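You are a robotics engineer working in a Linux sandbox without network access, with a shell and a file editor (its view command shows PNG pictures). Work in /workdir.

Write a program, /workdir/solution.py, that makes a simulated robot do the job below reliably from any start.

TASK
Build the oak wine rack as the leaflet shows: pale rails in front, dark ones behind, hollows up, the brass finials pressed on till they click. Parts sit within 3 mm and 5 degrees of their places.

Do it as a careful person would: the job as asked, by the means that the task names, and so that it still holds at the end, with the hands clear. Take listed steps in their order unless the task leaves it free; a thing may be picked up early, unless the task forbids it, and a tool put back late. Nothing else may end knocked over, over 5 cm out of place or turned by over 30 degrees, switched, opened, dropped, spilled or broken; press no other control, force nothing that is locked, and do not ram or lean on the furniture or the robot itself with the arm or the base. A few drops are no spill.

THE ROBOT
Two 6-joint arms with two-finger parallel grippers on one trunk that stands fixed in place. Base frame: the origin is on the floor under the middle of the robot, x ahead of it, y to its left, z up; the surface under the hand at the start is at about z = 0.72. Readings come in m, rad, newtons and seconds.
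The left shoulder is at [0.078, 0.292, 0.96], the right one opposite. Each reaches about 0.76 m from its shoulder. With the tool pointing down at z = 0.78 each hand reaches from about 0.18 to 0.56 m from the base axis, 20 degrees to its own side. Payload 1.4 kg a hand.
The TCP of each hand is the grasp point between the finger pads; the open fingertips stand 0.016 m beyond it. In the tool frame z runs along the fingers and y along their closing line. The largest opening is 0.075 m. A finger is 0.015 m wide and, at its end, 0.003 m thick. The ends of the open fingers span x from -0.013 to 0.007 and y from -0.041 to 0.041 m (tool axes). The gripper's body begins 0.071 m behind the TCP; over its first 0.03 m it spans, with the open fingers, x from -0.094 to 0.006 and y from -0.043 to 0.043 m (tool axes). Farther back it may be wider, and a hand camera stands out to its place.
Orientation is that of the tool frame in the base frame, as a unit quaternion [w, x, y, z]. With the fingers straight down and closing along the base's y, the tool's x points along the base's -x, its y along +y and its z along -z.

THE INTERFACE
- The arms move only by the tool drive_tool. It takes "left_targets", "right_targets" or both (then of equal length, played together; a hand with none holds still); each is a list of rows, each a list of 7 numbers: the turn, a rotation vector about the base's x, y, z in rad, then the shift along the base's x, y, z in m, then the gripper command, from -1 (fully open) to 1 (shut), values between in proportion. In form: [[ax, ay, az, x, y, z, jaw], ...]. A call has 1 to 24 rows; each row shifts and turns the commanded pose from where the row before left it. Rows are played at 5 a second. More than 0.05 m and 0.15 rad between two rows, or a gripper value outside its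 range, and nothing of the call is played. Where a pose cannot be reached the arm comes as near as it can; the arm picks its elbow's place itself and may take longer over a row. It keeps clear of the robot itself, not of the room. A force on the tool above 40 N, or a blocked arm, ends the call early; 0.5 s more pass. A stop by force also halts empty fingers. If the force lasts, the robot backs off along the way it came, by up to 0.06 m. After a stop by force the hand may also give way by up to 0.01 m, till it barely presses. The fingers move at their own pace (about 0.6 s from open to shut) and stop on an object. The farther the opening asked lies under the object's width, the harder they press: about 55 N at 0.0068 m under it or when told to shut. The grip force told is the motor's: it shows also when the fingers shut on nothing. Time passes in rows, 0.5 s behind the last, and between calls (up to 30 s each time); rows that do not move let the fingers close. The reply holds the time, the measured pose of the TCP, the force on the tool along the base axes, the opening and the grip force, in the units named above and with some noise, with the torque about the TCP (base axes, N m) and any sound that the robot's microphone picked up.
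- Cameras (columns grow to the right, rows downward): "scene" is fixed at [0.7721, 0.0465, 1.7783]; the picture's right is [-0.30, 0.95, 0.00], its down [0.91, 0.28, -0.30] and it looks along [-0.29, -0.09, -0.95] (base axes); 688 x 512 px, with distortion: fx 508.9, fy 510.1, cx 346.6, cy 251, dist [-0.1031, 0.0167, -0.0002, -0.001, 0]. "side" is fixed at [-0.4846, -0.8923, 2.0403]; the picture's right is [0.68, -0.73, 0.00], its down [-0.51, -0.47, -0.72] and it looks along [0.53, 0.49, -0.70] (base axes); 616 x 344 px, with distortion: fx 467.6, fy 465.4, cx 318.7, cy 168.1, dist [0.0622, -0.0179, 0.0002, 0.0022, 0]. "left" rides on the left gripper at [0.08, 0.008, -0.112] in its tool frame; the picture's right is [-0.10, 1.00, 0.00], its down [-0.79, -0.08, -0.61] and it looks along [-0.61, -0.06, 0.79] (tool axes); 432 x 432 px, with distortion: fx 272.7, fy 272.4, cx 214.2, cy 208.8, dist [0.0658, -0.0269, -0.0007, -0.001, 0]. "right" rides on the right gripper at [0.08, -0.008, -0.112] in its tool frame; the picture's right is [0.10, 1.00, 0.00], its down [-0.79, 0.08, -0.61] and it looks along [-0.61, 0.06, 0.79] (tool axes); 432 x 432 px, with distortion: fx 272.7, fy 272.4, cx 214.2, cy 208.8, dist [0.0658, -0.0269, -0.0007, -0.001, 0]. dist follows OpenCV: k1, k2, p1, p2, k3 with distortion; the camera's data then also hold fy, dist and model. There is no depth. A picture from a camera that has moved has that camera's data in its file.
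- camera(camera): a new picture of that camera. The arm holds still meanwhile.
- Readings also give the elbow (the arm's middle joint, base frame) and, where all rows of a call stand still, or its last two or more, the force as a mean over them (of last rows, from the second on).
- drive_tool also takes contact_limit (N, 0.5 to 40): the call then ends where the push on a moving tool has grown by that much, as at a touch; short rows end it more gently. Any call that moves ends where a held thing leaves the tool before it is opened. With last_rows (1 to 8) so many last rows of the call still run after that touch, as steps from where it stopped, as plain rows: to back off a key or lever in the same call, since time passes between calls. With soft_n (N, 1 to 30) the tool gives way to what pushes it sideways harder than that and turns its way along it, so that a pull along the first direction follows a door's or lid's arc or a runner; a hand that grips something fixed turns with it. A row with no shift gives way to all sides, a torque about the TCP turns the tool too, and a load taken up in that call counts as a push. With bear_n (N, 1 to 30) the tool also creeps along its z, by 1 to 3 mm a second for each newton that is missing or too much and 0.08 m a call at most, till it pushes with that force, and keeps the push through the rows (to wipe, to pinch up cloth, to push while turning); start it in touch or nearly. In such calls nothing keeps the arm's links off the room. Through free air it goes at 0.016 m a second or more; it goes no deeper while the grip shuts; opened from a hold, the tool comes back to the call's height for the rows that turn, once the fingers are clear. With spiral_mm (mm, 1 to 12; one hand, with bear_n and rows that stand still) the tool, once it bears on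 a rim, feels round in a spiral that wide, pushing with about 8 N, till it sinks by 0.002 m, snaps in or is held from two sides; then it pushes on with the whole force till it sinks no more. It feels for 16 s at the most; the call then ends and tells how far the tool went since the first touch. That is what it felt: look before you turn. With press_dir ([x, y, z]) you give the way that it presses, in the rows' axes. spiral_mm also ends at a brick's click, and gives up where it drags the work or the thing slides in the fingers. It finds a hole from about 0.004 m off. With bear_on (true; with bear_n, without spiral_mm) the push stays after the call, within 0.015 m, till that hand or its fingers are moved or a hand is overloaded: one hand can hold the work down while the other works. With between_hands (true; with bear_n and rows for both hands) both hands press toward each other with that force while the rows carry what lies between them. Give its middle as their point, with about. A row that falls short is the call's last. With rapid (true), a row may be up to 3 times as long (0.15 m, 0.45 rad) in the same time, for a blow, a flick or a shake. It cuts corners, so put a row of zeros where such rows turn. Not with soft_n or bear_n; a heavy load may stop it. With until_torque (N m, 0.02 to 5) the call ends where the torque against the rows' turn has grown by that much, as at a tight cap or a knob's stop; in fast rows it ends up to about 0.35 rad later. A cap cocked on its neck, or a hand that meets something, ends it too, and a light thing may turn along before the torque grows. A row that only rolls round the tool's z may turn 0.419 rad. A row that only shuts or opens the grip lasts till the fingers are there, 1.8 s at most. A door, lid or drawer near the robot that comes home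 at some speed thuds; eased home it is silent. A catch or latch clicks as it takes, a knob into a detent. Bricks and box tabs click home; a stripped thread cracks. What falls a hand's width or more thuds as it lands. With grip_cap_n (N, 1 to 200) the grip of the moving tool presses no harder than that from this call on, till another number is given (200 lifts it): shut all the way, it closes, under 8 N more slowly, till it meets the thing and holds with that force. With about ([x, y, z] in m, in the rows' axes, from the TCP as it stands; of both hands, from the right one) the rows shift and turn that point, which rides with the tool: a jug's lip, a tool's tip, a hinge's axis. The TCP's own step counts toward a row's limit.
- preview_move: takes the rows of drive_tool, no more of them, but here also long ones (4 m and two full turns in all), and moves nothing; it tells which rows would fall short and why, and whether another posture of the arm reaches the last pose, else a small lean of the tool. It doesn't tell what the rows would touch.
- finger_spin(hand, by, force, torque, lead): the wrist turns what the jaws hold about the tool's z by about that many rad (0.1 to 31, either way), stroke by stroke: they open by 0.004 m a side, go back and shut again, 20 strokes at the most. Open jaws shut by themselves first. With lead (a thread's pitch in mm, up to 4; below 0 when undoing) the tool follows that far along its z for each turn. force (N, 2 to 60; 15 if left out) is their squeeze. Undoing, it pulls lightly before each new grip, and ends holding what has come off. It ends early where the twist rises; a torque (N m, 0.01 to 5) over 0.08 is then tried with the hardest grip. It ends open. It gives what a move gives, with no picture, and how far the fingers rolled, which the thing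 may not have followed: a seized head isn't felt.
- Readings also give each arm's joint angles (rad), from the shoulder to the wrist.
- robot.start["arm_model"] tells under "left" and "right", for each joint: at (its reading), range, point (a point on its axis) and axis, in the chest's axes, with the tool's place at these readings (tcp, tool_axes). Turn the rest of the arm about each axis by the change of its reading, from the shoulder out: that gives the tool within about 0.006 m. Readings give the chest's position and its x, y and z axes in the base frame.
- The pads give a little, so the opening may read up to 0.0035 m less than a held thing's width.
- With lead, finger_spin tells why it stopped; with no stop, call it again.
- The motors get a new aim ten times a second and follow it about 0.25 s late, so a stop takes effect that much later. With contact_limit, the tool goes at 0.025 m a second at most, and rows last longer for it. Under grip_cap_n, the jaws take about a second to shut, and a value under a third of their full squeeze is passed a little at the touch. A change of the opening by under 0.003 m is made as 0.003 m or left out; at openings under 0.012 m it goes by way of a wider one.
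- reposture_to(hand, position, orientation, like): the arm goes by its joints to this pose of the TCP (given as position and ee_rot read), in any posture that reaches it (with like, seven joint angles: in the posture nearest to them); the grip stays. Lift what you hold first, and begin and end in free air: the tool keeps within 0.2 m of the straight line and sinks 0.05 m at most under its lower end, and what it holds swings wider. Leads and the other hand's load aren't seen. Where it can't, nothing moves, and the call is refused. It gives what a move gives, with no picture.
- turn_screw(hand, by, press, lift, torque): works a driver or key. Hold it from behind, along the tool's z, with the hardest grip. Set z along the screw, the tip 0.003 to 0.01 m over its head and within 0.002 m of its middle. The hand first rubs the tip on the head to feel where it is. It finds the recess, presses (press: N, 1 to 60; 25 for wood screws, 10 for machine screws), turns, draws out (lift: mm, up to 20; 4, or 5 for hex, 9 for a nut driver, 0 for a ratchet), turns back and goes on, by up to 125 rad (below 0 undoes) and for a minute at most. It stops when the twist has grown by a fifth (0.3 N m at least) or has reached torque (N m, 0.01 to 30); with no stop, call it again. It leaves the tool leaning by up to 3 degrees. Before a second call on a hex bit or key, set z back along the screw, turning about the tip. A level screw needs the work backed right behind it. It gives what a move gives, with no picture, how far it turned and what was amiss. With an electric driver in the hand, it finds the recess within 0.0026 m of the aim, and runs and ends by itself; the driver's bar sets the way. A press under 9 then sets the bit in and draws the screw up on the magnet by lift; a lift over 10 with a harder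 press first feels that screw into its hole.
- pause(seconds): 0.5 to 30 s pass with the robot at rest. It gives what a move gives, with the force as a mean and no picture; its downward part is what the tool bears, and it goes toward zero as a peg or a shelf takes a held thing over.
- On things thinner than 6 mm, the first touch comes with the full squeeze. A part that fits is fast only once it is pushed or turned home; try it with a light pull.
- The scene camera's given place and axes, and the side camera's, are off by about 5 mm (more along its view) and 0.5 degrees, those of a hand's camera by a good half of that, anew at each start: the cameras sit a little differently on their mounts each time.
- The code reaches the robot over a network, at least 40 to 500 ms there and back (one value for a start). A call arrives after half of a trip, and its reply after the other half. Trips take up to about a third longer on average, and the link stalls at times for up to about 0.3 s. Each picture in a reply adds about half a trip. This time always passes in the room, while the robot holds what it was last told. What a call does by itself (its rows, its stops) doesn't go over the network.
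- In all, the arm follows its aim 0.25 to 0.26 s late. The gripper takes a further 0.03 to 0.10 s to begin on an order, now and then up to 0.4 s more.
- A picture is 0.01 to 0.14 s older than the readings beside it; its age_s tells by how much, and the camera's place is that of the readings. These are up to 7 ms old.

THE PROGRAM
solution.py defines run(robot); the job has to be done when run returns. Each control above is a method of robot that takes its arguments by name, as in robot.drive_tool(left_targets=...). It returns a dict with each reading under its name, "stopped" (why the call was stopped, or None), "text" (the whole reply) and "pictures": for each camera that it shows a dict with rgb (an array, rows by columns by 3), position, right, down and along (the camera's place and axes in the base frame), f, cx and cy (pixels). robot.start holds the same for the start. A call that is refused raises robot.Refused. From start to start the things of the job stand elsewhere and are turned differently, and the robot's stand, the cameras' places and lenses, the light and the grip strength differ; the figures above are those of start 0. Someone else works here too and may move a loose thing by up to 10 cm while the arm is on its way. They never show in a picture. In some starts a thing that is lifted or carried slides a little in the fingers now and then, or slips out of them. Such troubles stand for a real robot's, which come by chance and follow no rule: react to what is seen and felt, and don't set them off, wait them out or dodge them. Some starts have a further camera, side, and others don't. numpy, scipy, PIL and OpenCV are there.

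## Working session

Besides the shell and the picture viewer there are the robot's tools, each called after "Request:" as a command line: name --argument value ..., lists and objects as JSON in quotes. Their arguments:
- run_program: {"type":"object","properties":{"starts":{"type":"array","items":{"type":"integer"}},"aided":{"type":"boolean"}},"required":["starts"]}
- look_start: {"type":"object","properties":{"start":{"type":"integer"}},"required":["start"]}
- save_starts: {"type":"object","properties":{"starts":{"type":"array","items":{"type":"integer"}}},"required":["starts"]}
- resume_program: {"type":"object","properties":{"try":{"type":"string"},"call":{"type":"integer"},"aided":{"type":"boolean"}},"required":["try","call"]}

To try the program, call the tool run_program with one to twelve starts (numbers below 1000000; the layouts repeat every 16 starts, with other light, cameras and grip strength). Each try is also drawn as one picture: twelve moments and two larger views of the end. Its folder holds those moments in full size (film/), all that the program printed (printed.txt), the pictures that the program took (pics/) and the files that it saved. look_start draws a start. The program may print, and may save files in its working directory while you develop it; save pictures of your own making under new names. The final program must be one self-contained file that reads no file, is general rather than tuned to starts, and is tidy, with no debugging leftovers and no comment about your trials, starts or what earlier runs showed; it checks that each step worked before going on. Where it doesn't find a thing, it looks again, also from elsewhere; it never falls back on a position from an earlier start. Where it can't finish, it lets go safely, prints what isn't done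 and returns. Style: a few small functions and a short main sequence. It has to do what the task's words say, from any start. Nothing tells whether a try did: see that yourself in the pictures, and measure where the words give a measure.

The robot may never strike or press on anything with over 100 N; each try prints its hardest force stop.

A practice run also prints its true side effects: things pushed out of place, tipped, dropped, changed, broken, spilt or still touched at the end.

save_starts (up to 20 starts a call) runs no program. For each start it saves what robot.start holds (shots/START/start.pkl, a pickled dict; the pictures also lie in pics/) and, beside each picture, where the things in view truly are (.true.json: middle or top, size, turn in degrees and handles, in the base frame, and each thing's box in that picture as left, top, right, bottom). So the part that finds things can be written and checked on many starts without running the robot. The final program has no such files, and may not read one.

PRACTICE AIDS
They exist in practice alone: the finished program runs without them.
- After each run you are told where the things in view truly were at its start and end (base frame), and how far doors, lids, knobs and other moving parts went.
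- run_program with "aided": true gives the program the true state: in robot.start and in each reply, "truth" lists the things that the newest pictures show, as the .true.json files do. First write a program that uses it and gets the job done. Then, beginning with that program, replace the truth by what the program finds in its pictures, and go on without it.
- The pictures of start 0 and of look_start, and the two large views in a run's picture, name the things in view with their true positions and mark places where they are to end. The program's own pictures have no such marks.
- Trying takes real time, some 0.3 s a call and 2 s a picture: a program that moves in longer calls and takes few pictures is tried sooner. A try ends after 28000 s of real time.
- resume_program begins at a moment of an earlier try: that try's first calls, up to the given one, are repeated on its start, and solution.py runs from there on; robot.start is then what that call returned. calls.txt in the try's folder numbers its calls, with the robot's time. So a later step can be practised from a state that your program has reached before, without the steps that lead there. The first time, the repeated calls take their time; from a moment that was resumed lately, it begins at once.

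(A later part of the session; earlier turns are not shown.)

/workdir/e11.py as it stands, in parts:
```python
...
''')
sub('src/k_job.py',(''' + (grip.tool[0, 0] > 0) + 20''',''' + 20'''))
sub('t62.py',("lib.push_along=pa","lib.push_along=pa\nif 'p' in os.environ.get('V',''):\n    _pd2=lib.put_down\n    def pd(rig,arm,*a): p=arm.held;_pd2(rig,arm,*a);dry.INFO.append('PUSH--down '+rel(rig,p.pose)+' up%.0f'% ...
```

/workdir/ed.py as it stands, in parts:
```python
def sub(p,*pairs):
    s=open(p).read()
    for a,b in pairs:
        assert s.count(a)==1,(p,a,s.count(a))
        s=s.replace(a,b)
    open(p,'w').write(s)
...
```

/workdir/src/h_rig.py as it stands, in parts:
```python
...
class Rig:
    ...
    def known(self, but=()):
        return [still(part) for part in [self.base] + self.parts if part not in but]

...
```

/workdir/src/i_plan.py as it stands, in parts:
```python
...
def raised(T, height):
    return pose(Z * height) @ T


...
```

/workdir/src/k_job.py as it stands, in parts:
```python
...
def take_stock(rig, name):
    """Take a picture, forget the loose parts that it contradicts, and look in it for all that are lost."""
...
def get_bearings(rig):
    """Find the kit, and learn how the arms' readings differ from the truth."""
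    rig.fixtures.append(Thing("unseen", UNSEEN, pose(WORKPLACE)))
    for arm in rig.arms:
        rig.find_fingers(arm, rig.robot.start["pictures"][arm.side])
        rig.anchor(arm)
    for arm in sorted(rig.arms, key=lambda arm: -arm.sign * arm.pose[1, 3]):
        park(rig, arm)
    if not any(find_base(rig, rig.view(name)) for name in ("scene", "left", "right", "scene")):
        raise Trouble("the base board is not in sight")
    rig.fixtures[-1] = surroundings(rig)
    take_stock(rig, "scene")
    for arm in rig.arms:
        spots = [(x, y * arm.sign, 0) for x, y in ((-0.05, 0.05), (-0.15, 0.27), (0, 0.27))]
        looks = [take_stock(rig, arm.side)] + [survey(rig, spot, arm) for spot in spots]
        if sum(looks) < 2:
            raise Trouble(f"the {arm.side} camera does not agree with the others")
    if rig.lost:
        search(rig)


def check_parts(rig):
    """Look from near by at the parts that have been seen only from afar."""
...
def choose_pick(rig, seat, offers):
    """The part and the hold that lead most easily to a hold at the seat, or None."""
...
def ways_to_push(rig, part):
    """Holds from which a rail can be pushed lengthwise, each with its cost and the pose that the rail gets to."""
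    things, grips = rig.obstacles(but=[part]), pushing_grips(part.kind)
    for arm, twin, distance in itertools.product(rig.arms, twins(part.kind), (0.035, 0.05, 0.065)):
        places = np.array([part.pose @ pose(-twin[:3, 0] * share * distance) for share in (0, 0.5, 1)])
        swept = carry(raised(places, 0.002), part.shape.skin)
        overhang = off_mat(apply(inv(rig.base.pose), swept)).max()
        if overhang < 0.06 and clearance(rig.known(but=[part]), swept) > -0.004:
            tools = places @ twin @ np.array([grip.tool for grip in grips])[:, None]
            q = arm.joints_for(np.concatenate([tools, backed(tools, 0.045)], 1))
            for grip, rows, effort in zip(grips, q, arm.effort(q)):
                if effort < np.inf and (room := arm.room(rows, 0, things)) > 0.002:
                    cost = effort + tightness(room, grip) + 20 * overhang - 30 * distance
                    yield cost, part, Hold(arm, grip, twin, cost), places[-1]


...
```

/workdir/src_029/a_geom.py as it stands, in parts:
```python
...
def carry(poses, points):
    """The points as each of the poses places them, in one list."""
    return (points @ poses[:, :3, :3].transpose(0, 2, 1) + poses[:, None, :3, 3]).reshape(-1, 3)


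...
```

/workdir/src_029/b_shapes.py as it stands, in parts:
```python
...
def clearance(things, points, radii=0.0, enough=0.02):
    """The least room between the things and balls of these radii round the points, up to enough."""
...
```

```bash
cd /workdir && cat src/j_skills.py && cat exp_bunch.py && cat t62.py && cat ed.py
```

```text
# ---------------------------------------------------------------- taking and fitting parts

PARKED = np.array([0.45, -0.07, 0.15, 1.41, -0.34, 1.31])
CLICKING = (19, 25, 31)


@dataclass(eq=False)
class Seat:
    """A place in the rack: the kind of part, the pegs that it goes over, and how deep."""
    kind: str
    pegs: list
    tier: int
    depth: float
    part: Frame = None
    done: bool = False


def rack_seats():
    """The leaflet's steps in order; within a step, the back comes first."""
    seats = []
    for tier in range(3):
        seats += [Seat("dark rail", [0, 1], tier, 42 * MM), Seat("pale rail", [2, 3], tier, 42 * MM)]
        seats += [Seat("post", [k], tier, 18 * MM) for k in range(4) if tier < 2]
    seats += [Seat("tie", [k, k + 2], 2, 18 * MM) for k in (0, 1)]
    return seats + [Seat("finial", [k], 2, 10 * MM) for k in range(4)]


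def peg_tips(rig, seat):
    if seat.tier == 0:
        return apply(rig.base.pose, [np.array([*PEGS[k], 58]) * MM for k in seat.pegs])
    posts = [s.part for k in seat.pegs for s in rig.seats if (s.kind, s.pegs, s.tier) == ("post", [k], seat.tier - 1)]
    return np.array([apply(post.pose, Z * 76 * MM) for post in posts])


def seated_pose(rig, seat):
    """Where the part belongs, going by the pegs as they stand."""
    tips, up = peg_tips(rig, seat), rig.base.pose[:3, 2]
    along = tips[0] - tips[-1] if len(tips) > 1 else rig.base.pose[:3, 0]
    across = unit(np.cross(up, along))
    middle = tips.mean(0) - up * (seat.depth + SHAPES[seat.kind].bounds[0, 2])
    return pose(middle, np.array([np.cross(across, up), across, up]).T)


def mouths(part):
    """The lower openings of a part's holes."""
    half = {"tie": 80 * MM, "pale rail": 110 * MM, "dark rail": 110 * MM}.get(part.kind, 0)
    T = part.pose
    return apply(T, [[x, 0, part.shape.bounds[0, 2] * np.sign(T[2, 2])] for x in ((-half, half) if half else (0,))])


def park(rig, arm):
    goal = PARKED * [arm.sign, 1, 1, 1, arm.sign, arm.sign]
    if np.abs(goal - arm.q).max() > 0.1:
        rig.travel(arm, goal, None if arm.held else 0.075)


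def seen(rig, cameras, part, closely=False):
    """Look at a part; returns whether it is about where it was thought to be, or hidden in the fingers."""
    views = [rig.view(name) for name in cameras]
    edges = rig.study(views, [part])
    if min(supports(edges), default=1) < AGREED:
        return False
    if closely and adopt_rival(rig, views, part):
        raise Trouble(f"the {part.kind} does not lie as it seemed to")
    share = support(edges, part)
    return bool(part.carrier) if share is None else share > 0.35


def insist_on(rig, cameras, part, closely=False):
    if not seen(rig, cameras, part, closely):
        raise Trouble(f"the {part.kind} is not seen where it should be", part)


def grasp(rig, part, hold):
    """Shut the fingers on a part that lies between them; from then on it rides with the hand."""
    arm, grip = hold.arm, hold.grip
    rig.drive(arm, [arm.aim], grip.width + 0.002, rest=0)
    rig.drive(arm, [arm.aim], 0.0)
    if abs(arm.opening + 0.001 - grip.width) > 0.004:
        raise Trouble(f"the {part.kind} is not between the fingers")
    off = gap(inv(arm.pose) @ part.pose @ hold.twin, inv(grip.tool))
    local = nudge(inv(grip.tool), off * [1, 0, 1, not grip.pickable, 1, not grip.pickable])
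    askew = np.array([0.6, 1, 0.6]) if grip.pickable else 1.5
    part.reset(local, spread([0.8 * MM, 0.4 * MM, 0.8 * MM], askew * DEG), arm)
    arm.held, arm.grip, arm.mishaps = part, grip, 0


def close_in(rig, part, hold, cameras):
    """Bring the open fingers round a part, looking at it on the way."""
    arm, planned = hold.arm, part.pose
    for back in (0.018, 0.0):
        insist_on(rig, cameras, part, closely=back > 0)
        if not part.carrier and np.linalg.norm(gap(part.pose, planned)[:3]) > 0.006:
            raise Trouble(f"the {part.kind} has been moved", part)
        rig.slide(arm, backed(part.pose @ hold.tool, back))
    if rig.settle_at(arm, part.pose @ hold.tool) > 0.005:
        raise Trouble(f"the hand does not get round the {part.kind}")


def pick(rig, part, hold):
    arm = hold.arm
    part.loosen(RESTING / 10)
    rig.travel(arm, arm.joints_for(backed(part.pose @ hold.tool, 0.045)), hold.grip.opening)
    close_in(rig, part, hold, [arm.side])
    rig.vacated = part.pose
    grasp(rig, part, hold)
    rig.slide(arm, raised(arm.pose, 0.04))
    rig.look([arm.side], [part])


def push_along(rig, part, hold, goal):
    """Push a part over the mat to a pose with the shut fingertips."""
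    arm, shift = hold.arm, goal @ inv(part.pose)
    park(rig, rig.other(arm))
    rig.travel(arm, arm.joints_for(backed(part.pose @ hold.tool, 0.045)), 0.05)
    insist_on(rig, [arm.side], part, closely=True)
    rig.drive(arm, [arm.aim], 0.0)
    rig.slide(arm, backed(part.pose @ hold.tool, 0.018))
    rig.settle_at(arm, backed(part.pose @ hold.tool, 0.018))
    rig.slide(arm, part.pose @ hold.tool)
    if rig.settle_at(arm, part.pose @ hold.tool) > 0.005:
        raise Trouble(f"the fingers do not get behind the {part.kind}")
    part.reset(shift @ part.pose, RESTING)
    rig.slide(arm, part.pose @ hold.tool, 0.03, free=False)
    rig.slide(arm, backed(arm.pose, 0.045), free=False)


def hand_over(rig, giver, meeting):
    part, hold, taker = giver.held, meeting.take, meeting.take.arm
    rig.travel(giver, meeting.q)
    rig.travel(taker, taker.joints_for(backed(part.pose @ hold.tool, 0.045)), hold.grip.opening)
    close_in(rig, part, hold, [taker.side, giver.side])
    grasp(rig, part, hold)
    giver.held = None
    rig.drive(giver, [giver.aim], giver.grip.opening + 0.008)
    rig.slide(giver, backed(giver.pose, 0.045))
    rig.look([taker.side, giver.side], [part])


def sight_doubt(eyes, points, things):
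    """How uncertain the points' level places stay when seen from these eyes."""
    knowledge = np.tile(np.eye(3), (len(points), 1, 1))
    for eye in eyes:
        rays, far = unit(points - eye[:3, 3]), np.linalg.norm(points - eye[:3, 3], axis=1)
        x, y, z = (rays @ eye[:3, :3]).T
        framed = (np.abs(x) < 0.7 * z) & (y > -0.7 * z) & (y < 0.05 * z)
        shown = framed & (cast(things, eye[:3, 3], rays)[0] > far - 0.02)
        knowledge += (shown / far ** 2)[:, None, None] * (np.eye(3) - rays[:, None] * rays[:, :, None])
    return np.linalg.inv(knowledge)[:, [0, 1, 2], [0, 1, 2]].mean(0) @ [1, 1, 0.3]


def viewpoints(point):
    """Poses of a hand's camera that show a point above the fingers."""
    angles = itertools.product(range(0, 360, 15), (20, 35, 50, 65), (-70, -35, 0, 35, 70))
    sights = Rotation.from_euler("ZYX", list(angles), degrees=True).as_matrix() @ np.array([Y, Z, X]).T
    return np.array([pose(point - far * R[:, 2], R @ turn(-0.33 * X)) for far in (0.22, 0.28, 0.35) for R in sights])


def watch(rig, arm, points, bodies, eyes=()):
    """Bring a free hand to where its camera adds most to the other eyes, clear of these bodies."""
    cameras = viewpoints(points.mean(0))
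    q = arm.joints_for(cameras @ inv(arm.camera.local))
    things = rig.obstacles(arm) + bodies
    costs = arm.effort(q[:, None]) * 0.03 + 0.01 * apart(q, arm.q)
    screens = [thing for thing in things if not thing.as_read] + [other.held for other in rig.arms if other.held]
    best = (np.inf, None)
    for k in np.argsort(costs)[:150]:
        if costs[k] < best[0] and arm.room(q[k], arm.opening, things) >= 0.02:
            best = min(best, (costs[k] + sight_doubt([*eyes, cameras[k]], points, screens), k))
    if best[1] is not None:
        rig.travel(arm, q[best[1]])
    return [arm.side] * (best[1] is not None)


def aim_errors(rig, arm, seat, offset):
    """How far the holes would miss the pegs if the shoulder alone lowered them; also their height and tilt."""
    part, tips, errors, slopes = arm.held, peg_tips(rig, seat), [], []
    for mouth in mouths(part):
        J = arm.jacobian(mouth)
        miss = min(tips - mouth, key=np.linalg.norm)
        rows = np.array([[1, 0, -J[0, 1] / J[2, 1]], [0, 1, -J[1, 1] / J[2, 1]], [0, 0, 0.4]]) / np.sqrt(len(tips))
        errors.append(rows @ (miss + offset * [1, 1, 0]) + rows[2] * offset[2])
        slopes.append(rows @ J[:3])
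    up = part.pose[:3, 2] * np.sign(part.pose[2, 2])
    return np.concatenate(errors + [0.04 * np.cross(up, rig.base.pose[:3, 2])[:2]]), np.vstack(slopes + [0.04 * J[3:5]])


def sunk(rig, part, seat):
    """How far each hole has come down over its peg."""
    return peg_tips(rig, seat)[:, 2].mean() - mouths(part)[:, 2]


def astray(rig, part, seat):
    """How far the worst hole is beside its peg."""
    return np.linalg.norm((mouths(part)[:, None] - peg_tips(rig, seat))[..., :2], axis=2).min(1).max()


def line_up(rig, arm, errors, cameras):
    """Look at the held part and correct the arm in turn; returns whether it was seen at last and hangs free."""
    for _ in range(4):
        in_sight, before = seen(rig, cameras, arm.held), arm.aim
        if in_sight and np.linalg.norm(errors()[0]) > 0.0011:
            rig.settle(arm, errors, 0.0008)
        if in_sight and arm.aim is before:
            break
    return in_sight and not arm.strained()


def engage(rig, arm, seat, twin, cameras):
    """Get the holes of the held part over the pegs' tips and a little way down."""
    part = arm.held
    for attempt in range(5):
        aside = np.r_[rig.random.normal(size=2), 0] * 0.4 * MM * (attempt > 1)
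        rig.slide(arm, raised(seated_pose(rig, seat), seat.depth + 0.006) @ twin @ inv(part.local), 0.04)
        if not line_up(rig, arm, functools.partial(aim_errors, rig, arm, seat, Z * 0.004 + aside), cameras):
            break
        arm.aim = arm.q + 0.3 * (arm.aim - arm.q)
        lever = -arm.jacobian(part.pose[:3, 3])[2, 1]
        for longest in (0.02, 0.004, 0.004, 0.004):
            if sunk(rig, part, seat).min() < 0.005:
                rig.step(arm, np.eye(6)[1] * min(0.007 - sunk(rig, part, seat).min(), longest) / lever, free=False)
        if sunk(rig, part, seat).min() > 0.004:
            return
    raise Trouble(f"the {part.kind} does not go over its pegs")


def push_down(rig, arm, point, force):
    """Raise the hand's push at a point to this force and take it off again; a firm one may end as a blocked move."""
    lead = -force * arm.jacobian(point)[2] / STIFFNESS
    with contextlib.suppress(Trouble):
        rig.drive(arm, [arm.aim + share * lead for share in (0.15, 0.4, 0.7, 1, 1, 1, 0.6, 0.3, 0)], rapid=True)


def let_go(rig, arm, rests_at, drop, forces=()):
    """Push the held part with each force till it snaps, open the hand and draw it back; it is to drop by so much."""
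    part, arm.held = arm.held, None
    part.reset(rests_at, spread([0.5 * MM, 0.5 * MM, 1 * MM + drop / 10], 0.004 + drop / 3))
    for force in forces:
        if not rig.snapped:
            push_down(rig, arm, rests_at[:3, 3], force)
    rig.drive(arm, [arm.aim], arm.grip.opening)
    rig.slide(arm, backed(arm.pose, 0.045))


def place(rig, seat, hold):
    """Fit the held part over its pegs while the other hand watches."""
    arm, part = hold.arm, hold.arm.held

    def tool(height):
        return raised(seated_pose(rig, seat), height) @ hold.twin @ inv(part.local)

    rig.travel(arm, arm.joints_for(tool(seat.depth + 0.02)))
    ahead = [thing for back in (0, 0.045) for thing in arm.bulk(arm.joints_for(backed(tool(hold.short), back)))]
    points = np.vstack([peg_tips(rig, seat) + Z * z for z in (-0.008, 0.008)])
    cameras = [arm.side] + watch(rig, rig.other(arm), points, ahead, [arm.camera.pose])
    insist_on(rig, cameras + ["scene"] * (len(seat.pegs) > 1), part, closely=True)
    rig.snapped = False
    engage(rig, arm, seat, hold.twin, cameras)
    rig.slide(arm, tool(hold.short), 0.025, free=False)
    on_pegs = seen(rig, cameras, part) and sunk(rig, part, seat).min() > 0.004 and astray(rig, part, seat) < 0.007
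    if not (on_pegs or rig.snapped):
        raise Trouble(f"the {part.kind} has not gone over its pegs")
    seat.part, drop = part, seat.depth - sunk(rig, part, seat).min()
    let_go(rig, arm, seated_pose(rig, seat) @ hold.twin, drop, CLICKING * (part.kind == "finial"))
    insist_on(rig, cameras, part)


def fingertip(tool):
    """The lowest point on the end of the shut fingers, in the tool's frame."""
    return np.array([np.clip(-40 * tool[2, 0], -6.5, 6.5), 0, 16]) * MM


def pressing_pose(rig, point):
    """The arm and tool pose whose shut fingertips bear on a point from above with the least give in the joints."""
    tools = [pose(R=turn(Z * yaw * DEG) @ turn(-Y * pitch * DEG) @ turn(X * lean * DEG) @ DOWN)
             for yaw, pitch, lean in itertools.product(range(-180, 180, 10), range(-10, 80, 4), (-15, 0, 15))]
    tools, options = np.array([pose(point - apply(tool, fingertip(tool))) @ tool for tool in tools]), []
    for arm in rig.arms:
        q = arm.joints_for(np.stack([tools, raised(tools, 0.02)], 1))
        costs = 0.3 * arm.effort(q) + 0.3 * tools[:, 2, 2]
        for k in np.flatnonzero(costs < np.inf):
            give = np.linalg.norm(jacobian(arm.links(q[k, 0])[:, 0], point)[2] / STIFFNESS)
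            options.append((100 * give + costs[k], arm, tools[k]))
    for _, arm, tool in sorted(options, key=first):
        if arm.room(arm.joints_for(raised(tool, 0.012)), 0, rig.obstacles()) > 0.007:
            return arm, tool
    raise Trouble("no hand can press there")


def press(rig, part, spot, travel, forces):
    """Push a spot on a part down with the shut fingertips, ever harder till something snaps."""
    arm, tool = pressing_pose(rig, apply(part.pose, spot))
    park(rig, rig.other(arm))
    rig.travel(arm, arm.joints_for(raised(tool, 0.02)), 0.0)
    for force in (*forces, None):
        insist_on(rig, [arm.side], part)
        if force is None or rig.snapped:
            break
        tool = pose(apply(part.pose, spot) - apply(tool, fingertip(tool))) @ tool
        rig.slide(arm, raised(tool, 0.003))
        rig.settle_at(arm, raised(tool, 0.003))
        rig.slide(arm, raised(tool, -travel), 0.02, free=False)
        push_down(rig, arm, apply(arm.pose, fingertip(arm.pose)), force)
        rig.slide(arm, raised(tool, 0.02))
        part.loosen(spread([0, 0, travel], travel / 0.5))


def drive_home(rig, seat):
    """Press a finial that has not snapped yet, and any other part where it sits high."""
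    part = seat.part
    heights = seat.depth - sunk(rig, part, seat)
    if astray(rig, part, seat) > 0.004:
        raise Trouble(f"the {part.kind} is beside its pegs", part)
    if seat.kind == "finial":
        if not rig.snapped:
            press(rig, part, Z * 13.3 * MM, 0.002, (*CLICKING, 37))
        if not rig.snapped:
            raise Trouble("the finial does not click", part)
        seat.done = True
    elif heights.max() > 0.0025:
        inboard = 0.8 * apply(inv(part.pose), mouths(part)[heights.argmax()])[0]
        press(rig, part, [inboard, 0, part.shape.bounds[-1, 2] * np.sign(part.pose[2, 2])], heights.max(), (8,))
    else:
        seat.done = True
import sys;sys.path.insert(0,'/workdir')
from dev import *
import dev
LIMIT[0]=25;R=np.random.default_rng(START[0])
def bunch(r,rig):
    for arm in rig.arms:
        park(rig,rig.other(arm));x=-0.02+R.uniform(-0.03,0.02)
        for pitch in (0,10,20,30,40):
            T=[tool_at(apply(rig.base.pose,np.array([x,arm.sign*y,0.028])),pitch) for y in (0.152,0.228+R.uniform(0,0.012))]
            if margin(arm.joints_for(np.array(T+[raised(T[0],0.06)]))).min()>0.1: break
        rig.travel(arm,arm.joints_for(raised(T[0],0.06)),0.0);rig.look([arm.side]);rig.slide(arm,T[0]);rig.slide(arm,T[1],0.04,free=False);rig.slide(arm,raised(pose(-Y*arm.sign*0.005)@arm.pose,0.08))
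        try: park(rig,arm)
        except Trouble: pass
    log('- BUNCHED')
wrap('get_bearings',None,bunch)
wrap('push_along',lambda rig,part,hold,goal:log('- PUSH',rel(rig,part.pose),'->',rel(rig,goal),desc(hold)))
S=dict(row=None,n=0)
_f=Rig.follow
def follow(self,arm,path,speed,opening=None):
    S['row']=None
    if arm.held and arm.held.kind=='post' and arm.grip.width>0.02 and speed>0.09 and arm.held.pose[2,2]>0.95 and arm.held.pose[2,3]-self.base.pose[2,3]<0.085 and S['n']<3 and R.uniform()<0.5:
        S.update(row=int(R.integers(3,8)),n=S['n']+1);log('- SLIDE post row',S['row'])
    try: _f(self,arm,path,speed,opening)
    finally: S['row']=None
Rig.follow=follow
def sliding(s,**k):
    f=s.__getattr__('drive_tool');key=next(x for x in k if x.endswith('targets'));r=S['row'];S['row']=None
    if r is None or r>=len(k[key]): return f(**k)
    f(**{key:k[key][:r]});f(**{key:[[0]*6+[1-0.0275/0.0375]]*2});o=f(**{key:[[0]*6+[1.0]]*3});log('  caught at',o[key[:-8]+'_gripper_width'])
    return f(**{key:k[key][r:]})
Spy.drive_tool=sliding
def stop(rig,seat):
    if seat.kind=='tie': print('got to the ties');raise SystemExit
wrap('work_on',stop)
def run(robot): guarded(robot)
# bunched rails: can the planner get one out?
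import dry
from dry import *
lib.search=lambda rig:None
lib.check_parts=lambda rig:rig.unchecked.clear()
def rel(rig,T): return '%s yaw%.0f'%((apply(inv(rig.base.pose),T[:3,3])*1e3).round().astype(int)[:2],np.arctan2(T[1,0],T[0,0])/DEG)
_pa=lib.push_along
def pa(rig,part,hold,goal): dry.INFO.append('PUSH '+desc(hold)+' '+rel(rig,part.pose)+'->'+rel(rig,goal));_pa(rig,part,hold,goal)
lib.push_along=pa
if 'p' in os.environ.get('V',''):
    _pd2=lib.put_down
    def pd(rig,arm,*a): p=arm.held;_pd2(rig,arm,*a);dry.INFO.append('PUSH--down '+rel(rig,p.pose)+' up%.0f'%p.pose[2,2])
    lib.put_down=pd
def case(seed):
    R=np.random.default_rng(seed);s=int(R.integers(16)) if seed else 14
    rig,O=make(s);dry.INFO=[]
    i=int(R.choice([0,1,6,7])) if seed else 7;seat=rig.seats[i]
    for x in rig.seats[:i]:
        p=rig.loose(x.kind)[0];p.reset(seated_pose(rig,x),spread(0,0));x.part=p;x.done=True
    for a in rig.arms: a.q=a.aim=PARKED*[a.sign,1,1,1,a.sign,a.sign]
    P=rig.loose(seat.kind);sg=1 if 'pale' in seat.kind else -1
    while True:
        T0=pose(O+[R.uniform(-.04,0),sg*R.uniform(.15,.3),.012],turn(Z*R.normal()*0.15))
        Ts=[T0@pose([R.normal()*.007,sg*k*(.024+abs(R.normal())*.002),0],turn(X*np.pi/2*(R.uniform()<.2))) for k in range(len(P))]
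        if not seed: Ts=[pose([.411,.185,.75],turn(Z*15*DEG)),pose([.398,.207,.75],turn(Z*15*DEG))];break
        if all(clearance(rig.obstacles(but=P),apply(raised(T,0.002),P[0].shape.skin))>0 for T in Ts): break
    for p,T in zip(P,Ts): p.reset(T,spread(0,0))
    rig.fixtures[-1]=lib.surroundings(rig);head='%d L%d seat%d %s'%(seed,s,i,' '.join(rel(rig,T) for T in Ts));t0=time.time()
    for k in range(8):
        rig.snapped=False
        try: work_on(rig,seat)
        except Trouble as t: dry.INFO.append('TROUBLE '+str(t)[:30]*('pushed' not in str(t)));rig.fixtures[-1]=lib.surroundings(rig)
        except Impasse as t: dry.INFO.append('TROUBLE '+str(t));break
        if seat.part: break
    info=[x for x in dry.INFO if isinstance(x,str) and x[0] in 'GP' or 'TROUBLE' in str(x)]
    print('ok  ' if seat.part else 'FAIL',head,*[x if x[:4] in('PUSH','TROU') else x[:14] for x in info if x!='TROUBLE '],'%.0fs'%(time.time()-t0),sep=' | ',flush=True)
if __name__=='__main__':
    print(len(pushing_grips('pale rail')))
    for seed in map(int,sys.argv[1:]): case(seed)
def sub(p,*pairs):
    s=open(p).read()
    for a,b in pairs:
        assert s.count(a)==1,(p,a,s.count(a))
        s=s.replace(a,b)
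    open(p,'w').write(s)
def between(p,a,b,new):
    s=open(p).read();i=s.index(a);j=s.index(b,i) if b else len(s);open(p,'w').write(s[:i]+new+s[j:])
```

```bash
cd /workdir && cat > /tmp/p.py <<'E'
import sys;sys.path.insert(0,'/workdir')
from ed import *
sub('src/k_job.py',
("swept = carry(raised(places, 0.002), part.shape.skin)\n","swept = carry(places, part.shape.skin * [0.98, 0.7, 0.7])\n"),
("clearance(rig.known(but=[part]), swept) > -0.004:","clearance(rig.known(but=[part]), swept) > 0.001:"),
("""    take_stock(rig, "scene")
    check_parts(rig)
    choice = choose_pick(rig, seat, offers)
    if not choice:
""","""    missing = len(rig.lost)
    take_stock(rig, "scene")
    check_parts(rig)
    choice = len(rig.lost) <= missing and choose_pick(rig, seat, offers)
    if not choice:
"""))
E
python3 /tmp/p.py && cat t64.py && grep -n "def support" -A14 src/*.py
```

```text
import os;os.environ['OMP_NUM_THREADS']='1'
from dev import *
import dev
out=[]
for r in sys.argv[1:]:
    s=int(r.split('start')[1]);O=origin(s)
    for n in re.findall(r"look#(\d+) \['scene'\]",open(r+'/log.txt').read()):
        d=unsnap('%s/s/%03d.pkl'%(r,int(n)));rig=d['rig']
        if not rig.loose(): continue
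        E=dev._study(rig,d['views'])
        if (support(E) or 0)<0.55: continue
        for p in rig.loose():
            if p in rig.unchecked or support(E,p,40) is None: continue
            c=apply(inv(rig.base.pose)@p.pose,p.shape.bounds.mean(0))+O
            off=min(np.linalg.norm(x['centre']-c) for x in d['truth']) if p.kind!='finial' else -1e-3
            out.append((p.kind,off*1e3,support(E,p),r[5:],n))
pickle.dump(out,open('/tmp/t64_%s.pkl'%sys.argv[1][5:8],'wb'))
for k in COUNTS:
    g=np.array([o[2] for o in out if o[0]==k and o[1]<4]);b=[(round(o[1]),round(float(o[2]),2)) for o in out if o[0]==k and o[1]>=4 and o[2]>=0.3]
    print(k,len(g),'pct',np.percentile(g,[0,1,5,25,50]),'stale',b[:30])
src/d_belief.py:84:def support(edges, thing=None, enough=20):
src/d_belief.py-85-    """The share of a thing's edges between colours that was found in place, or None if few were in view."""
src/d_belief.py-86-    hits = np.concatenate([e.hits()[e.owned_by(thing) & ~e.shading] for e in edges])
src/d_belief.py-87-    return hits.mean() if len(hits) >= enough else None
src/d_belief.py-88-
src/d_belief.py-89-
src/d_belief.py:90:def supports(edges, things=()):
src/d_belief.py-91-    """The support of each view and each of these things, as far as it can be told."""
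src/d_belief.py-92-    shares = [support([e]) for e in edges] + [support(edges, thing) for thing in things]
src/d_belief.py-93-    return [share for share in shares if share is not None]
src/d_belief.py-94-
src/d_belief.py-95-
src/d_belief.py-96-def rough_step(belief, views, things, random):
src/d_belief.py-97-    """A step of the belief, within its uncertainty, that brings the model near the edges in the views."""
src/d_belief.py-98-    edges = [Edges(view, things, 10) for view in views]
src/d_belief.py-99-    values, vectors = np.linalg.eigh(belief.cov)
src/d_belief.py-100-    steps = np.zeros((1, len(values)))
src/d_belief.py-101-    for size, blur in ((1, 5), (0.4, 3.5), (0.2, 2.5)):
src/d_belief.py-102-        noise = (random.normal(size=(800, len(values))) * np.sqrt(np.abs(values))) @ vectors.T
src/d_belief.py-103-        steps = np.vstack([steps, steps[np.arange(800) % len(steps)] + size * noise])
src/d_belief.py-104-        steps = steps[np.argsort(-sum(e.votes(steps, blur) for e in edges))[:8]]
```

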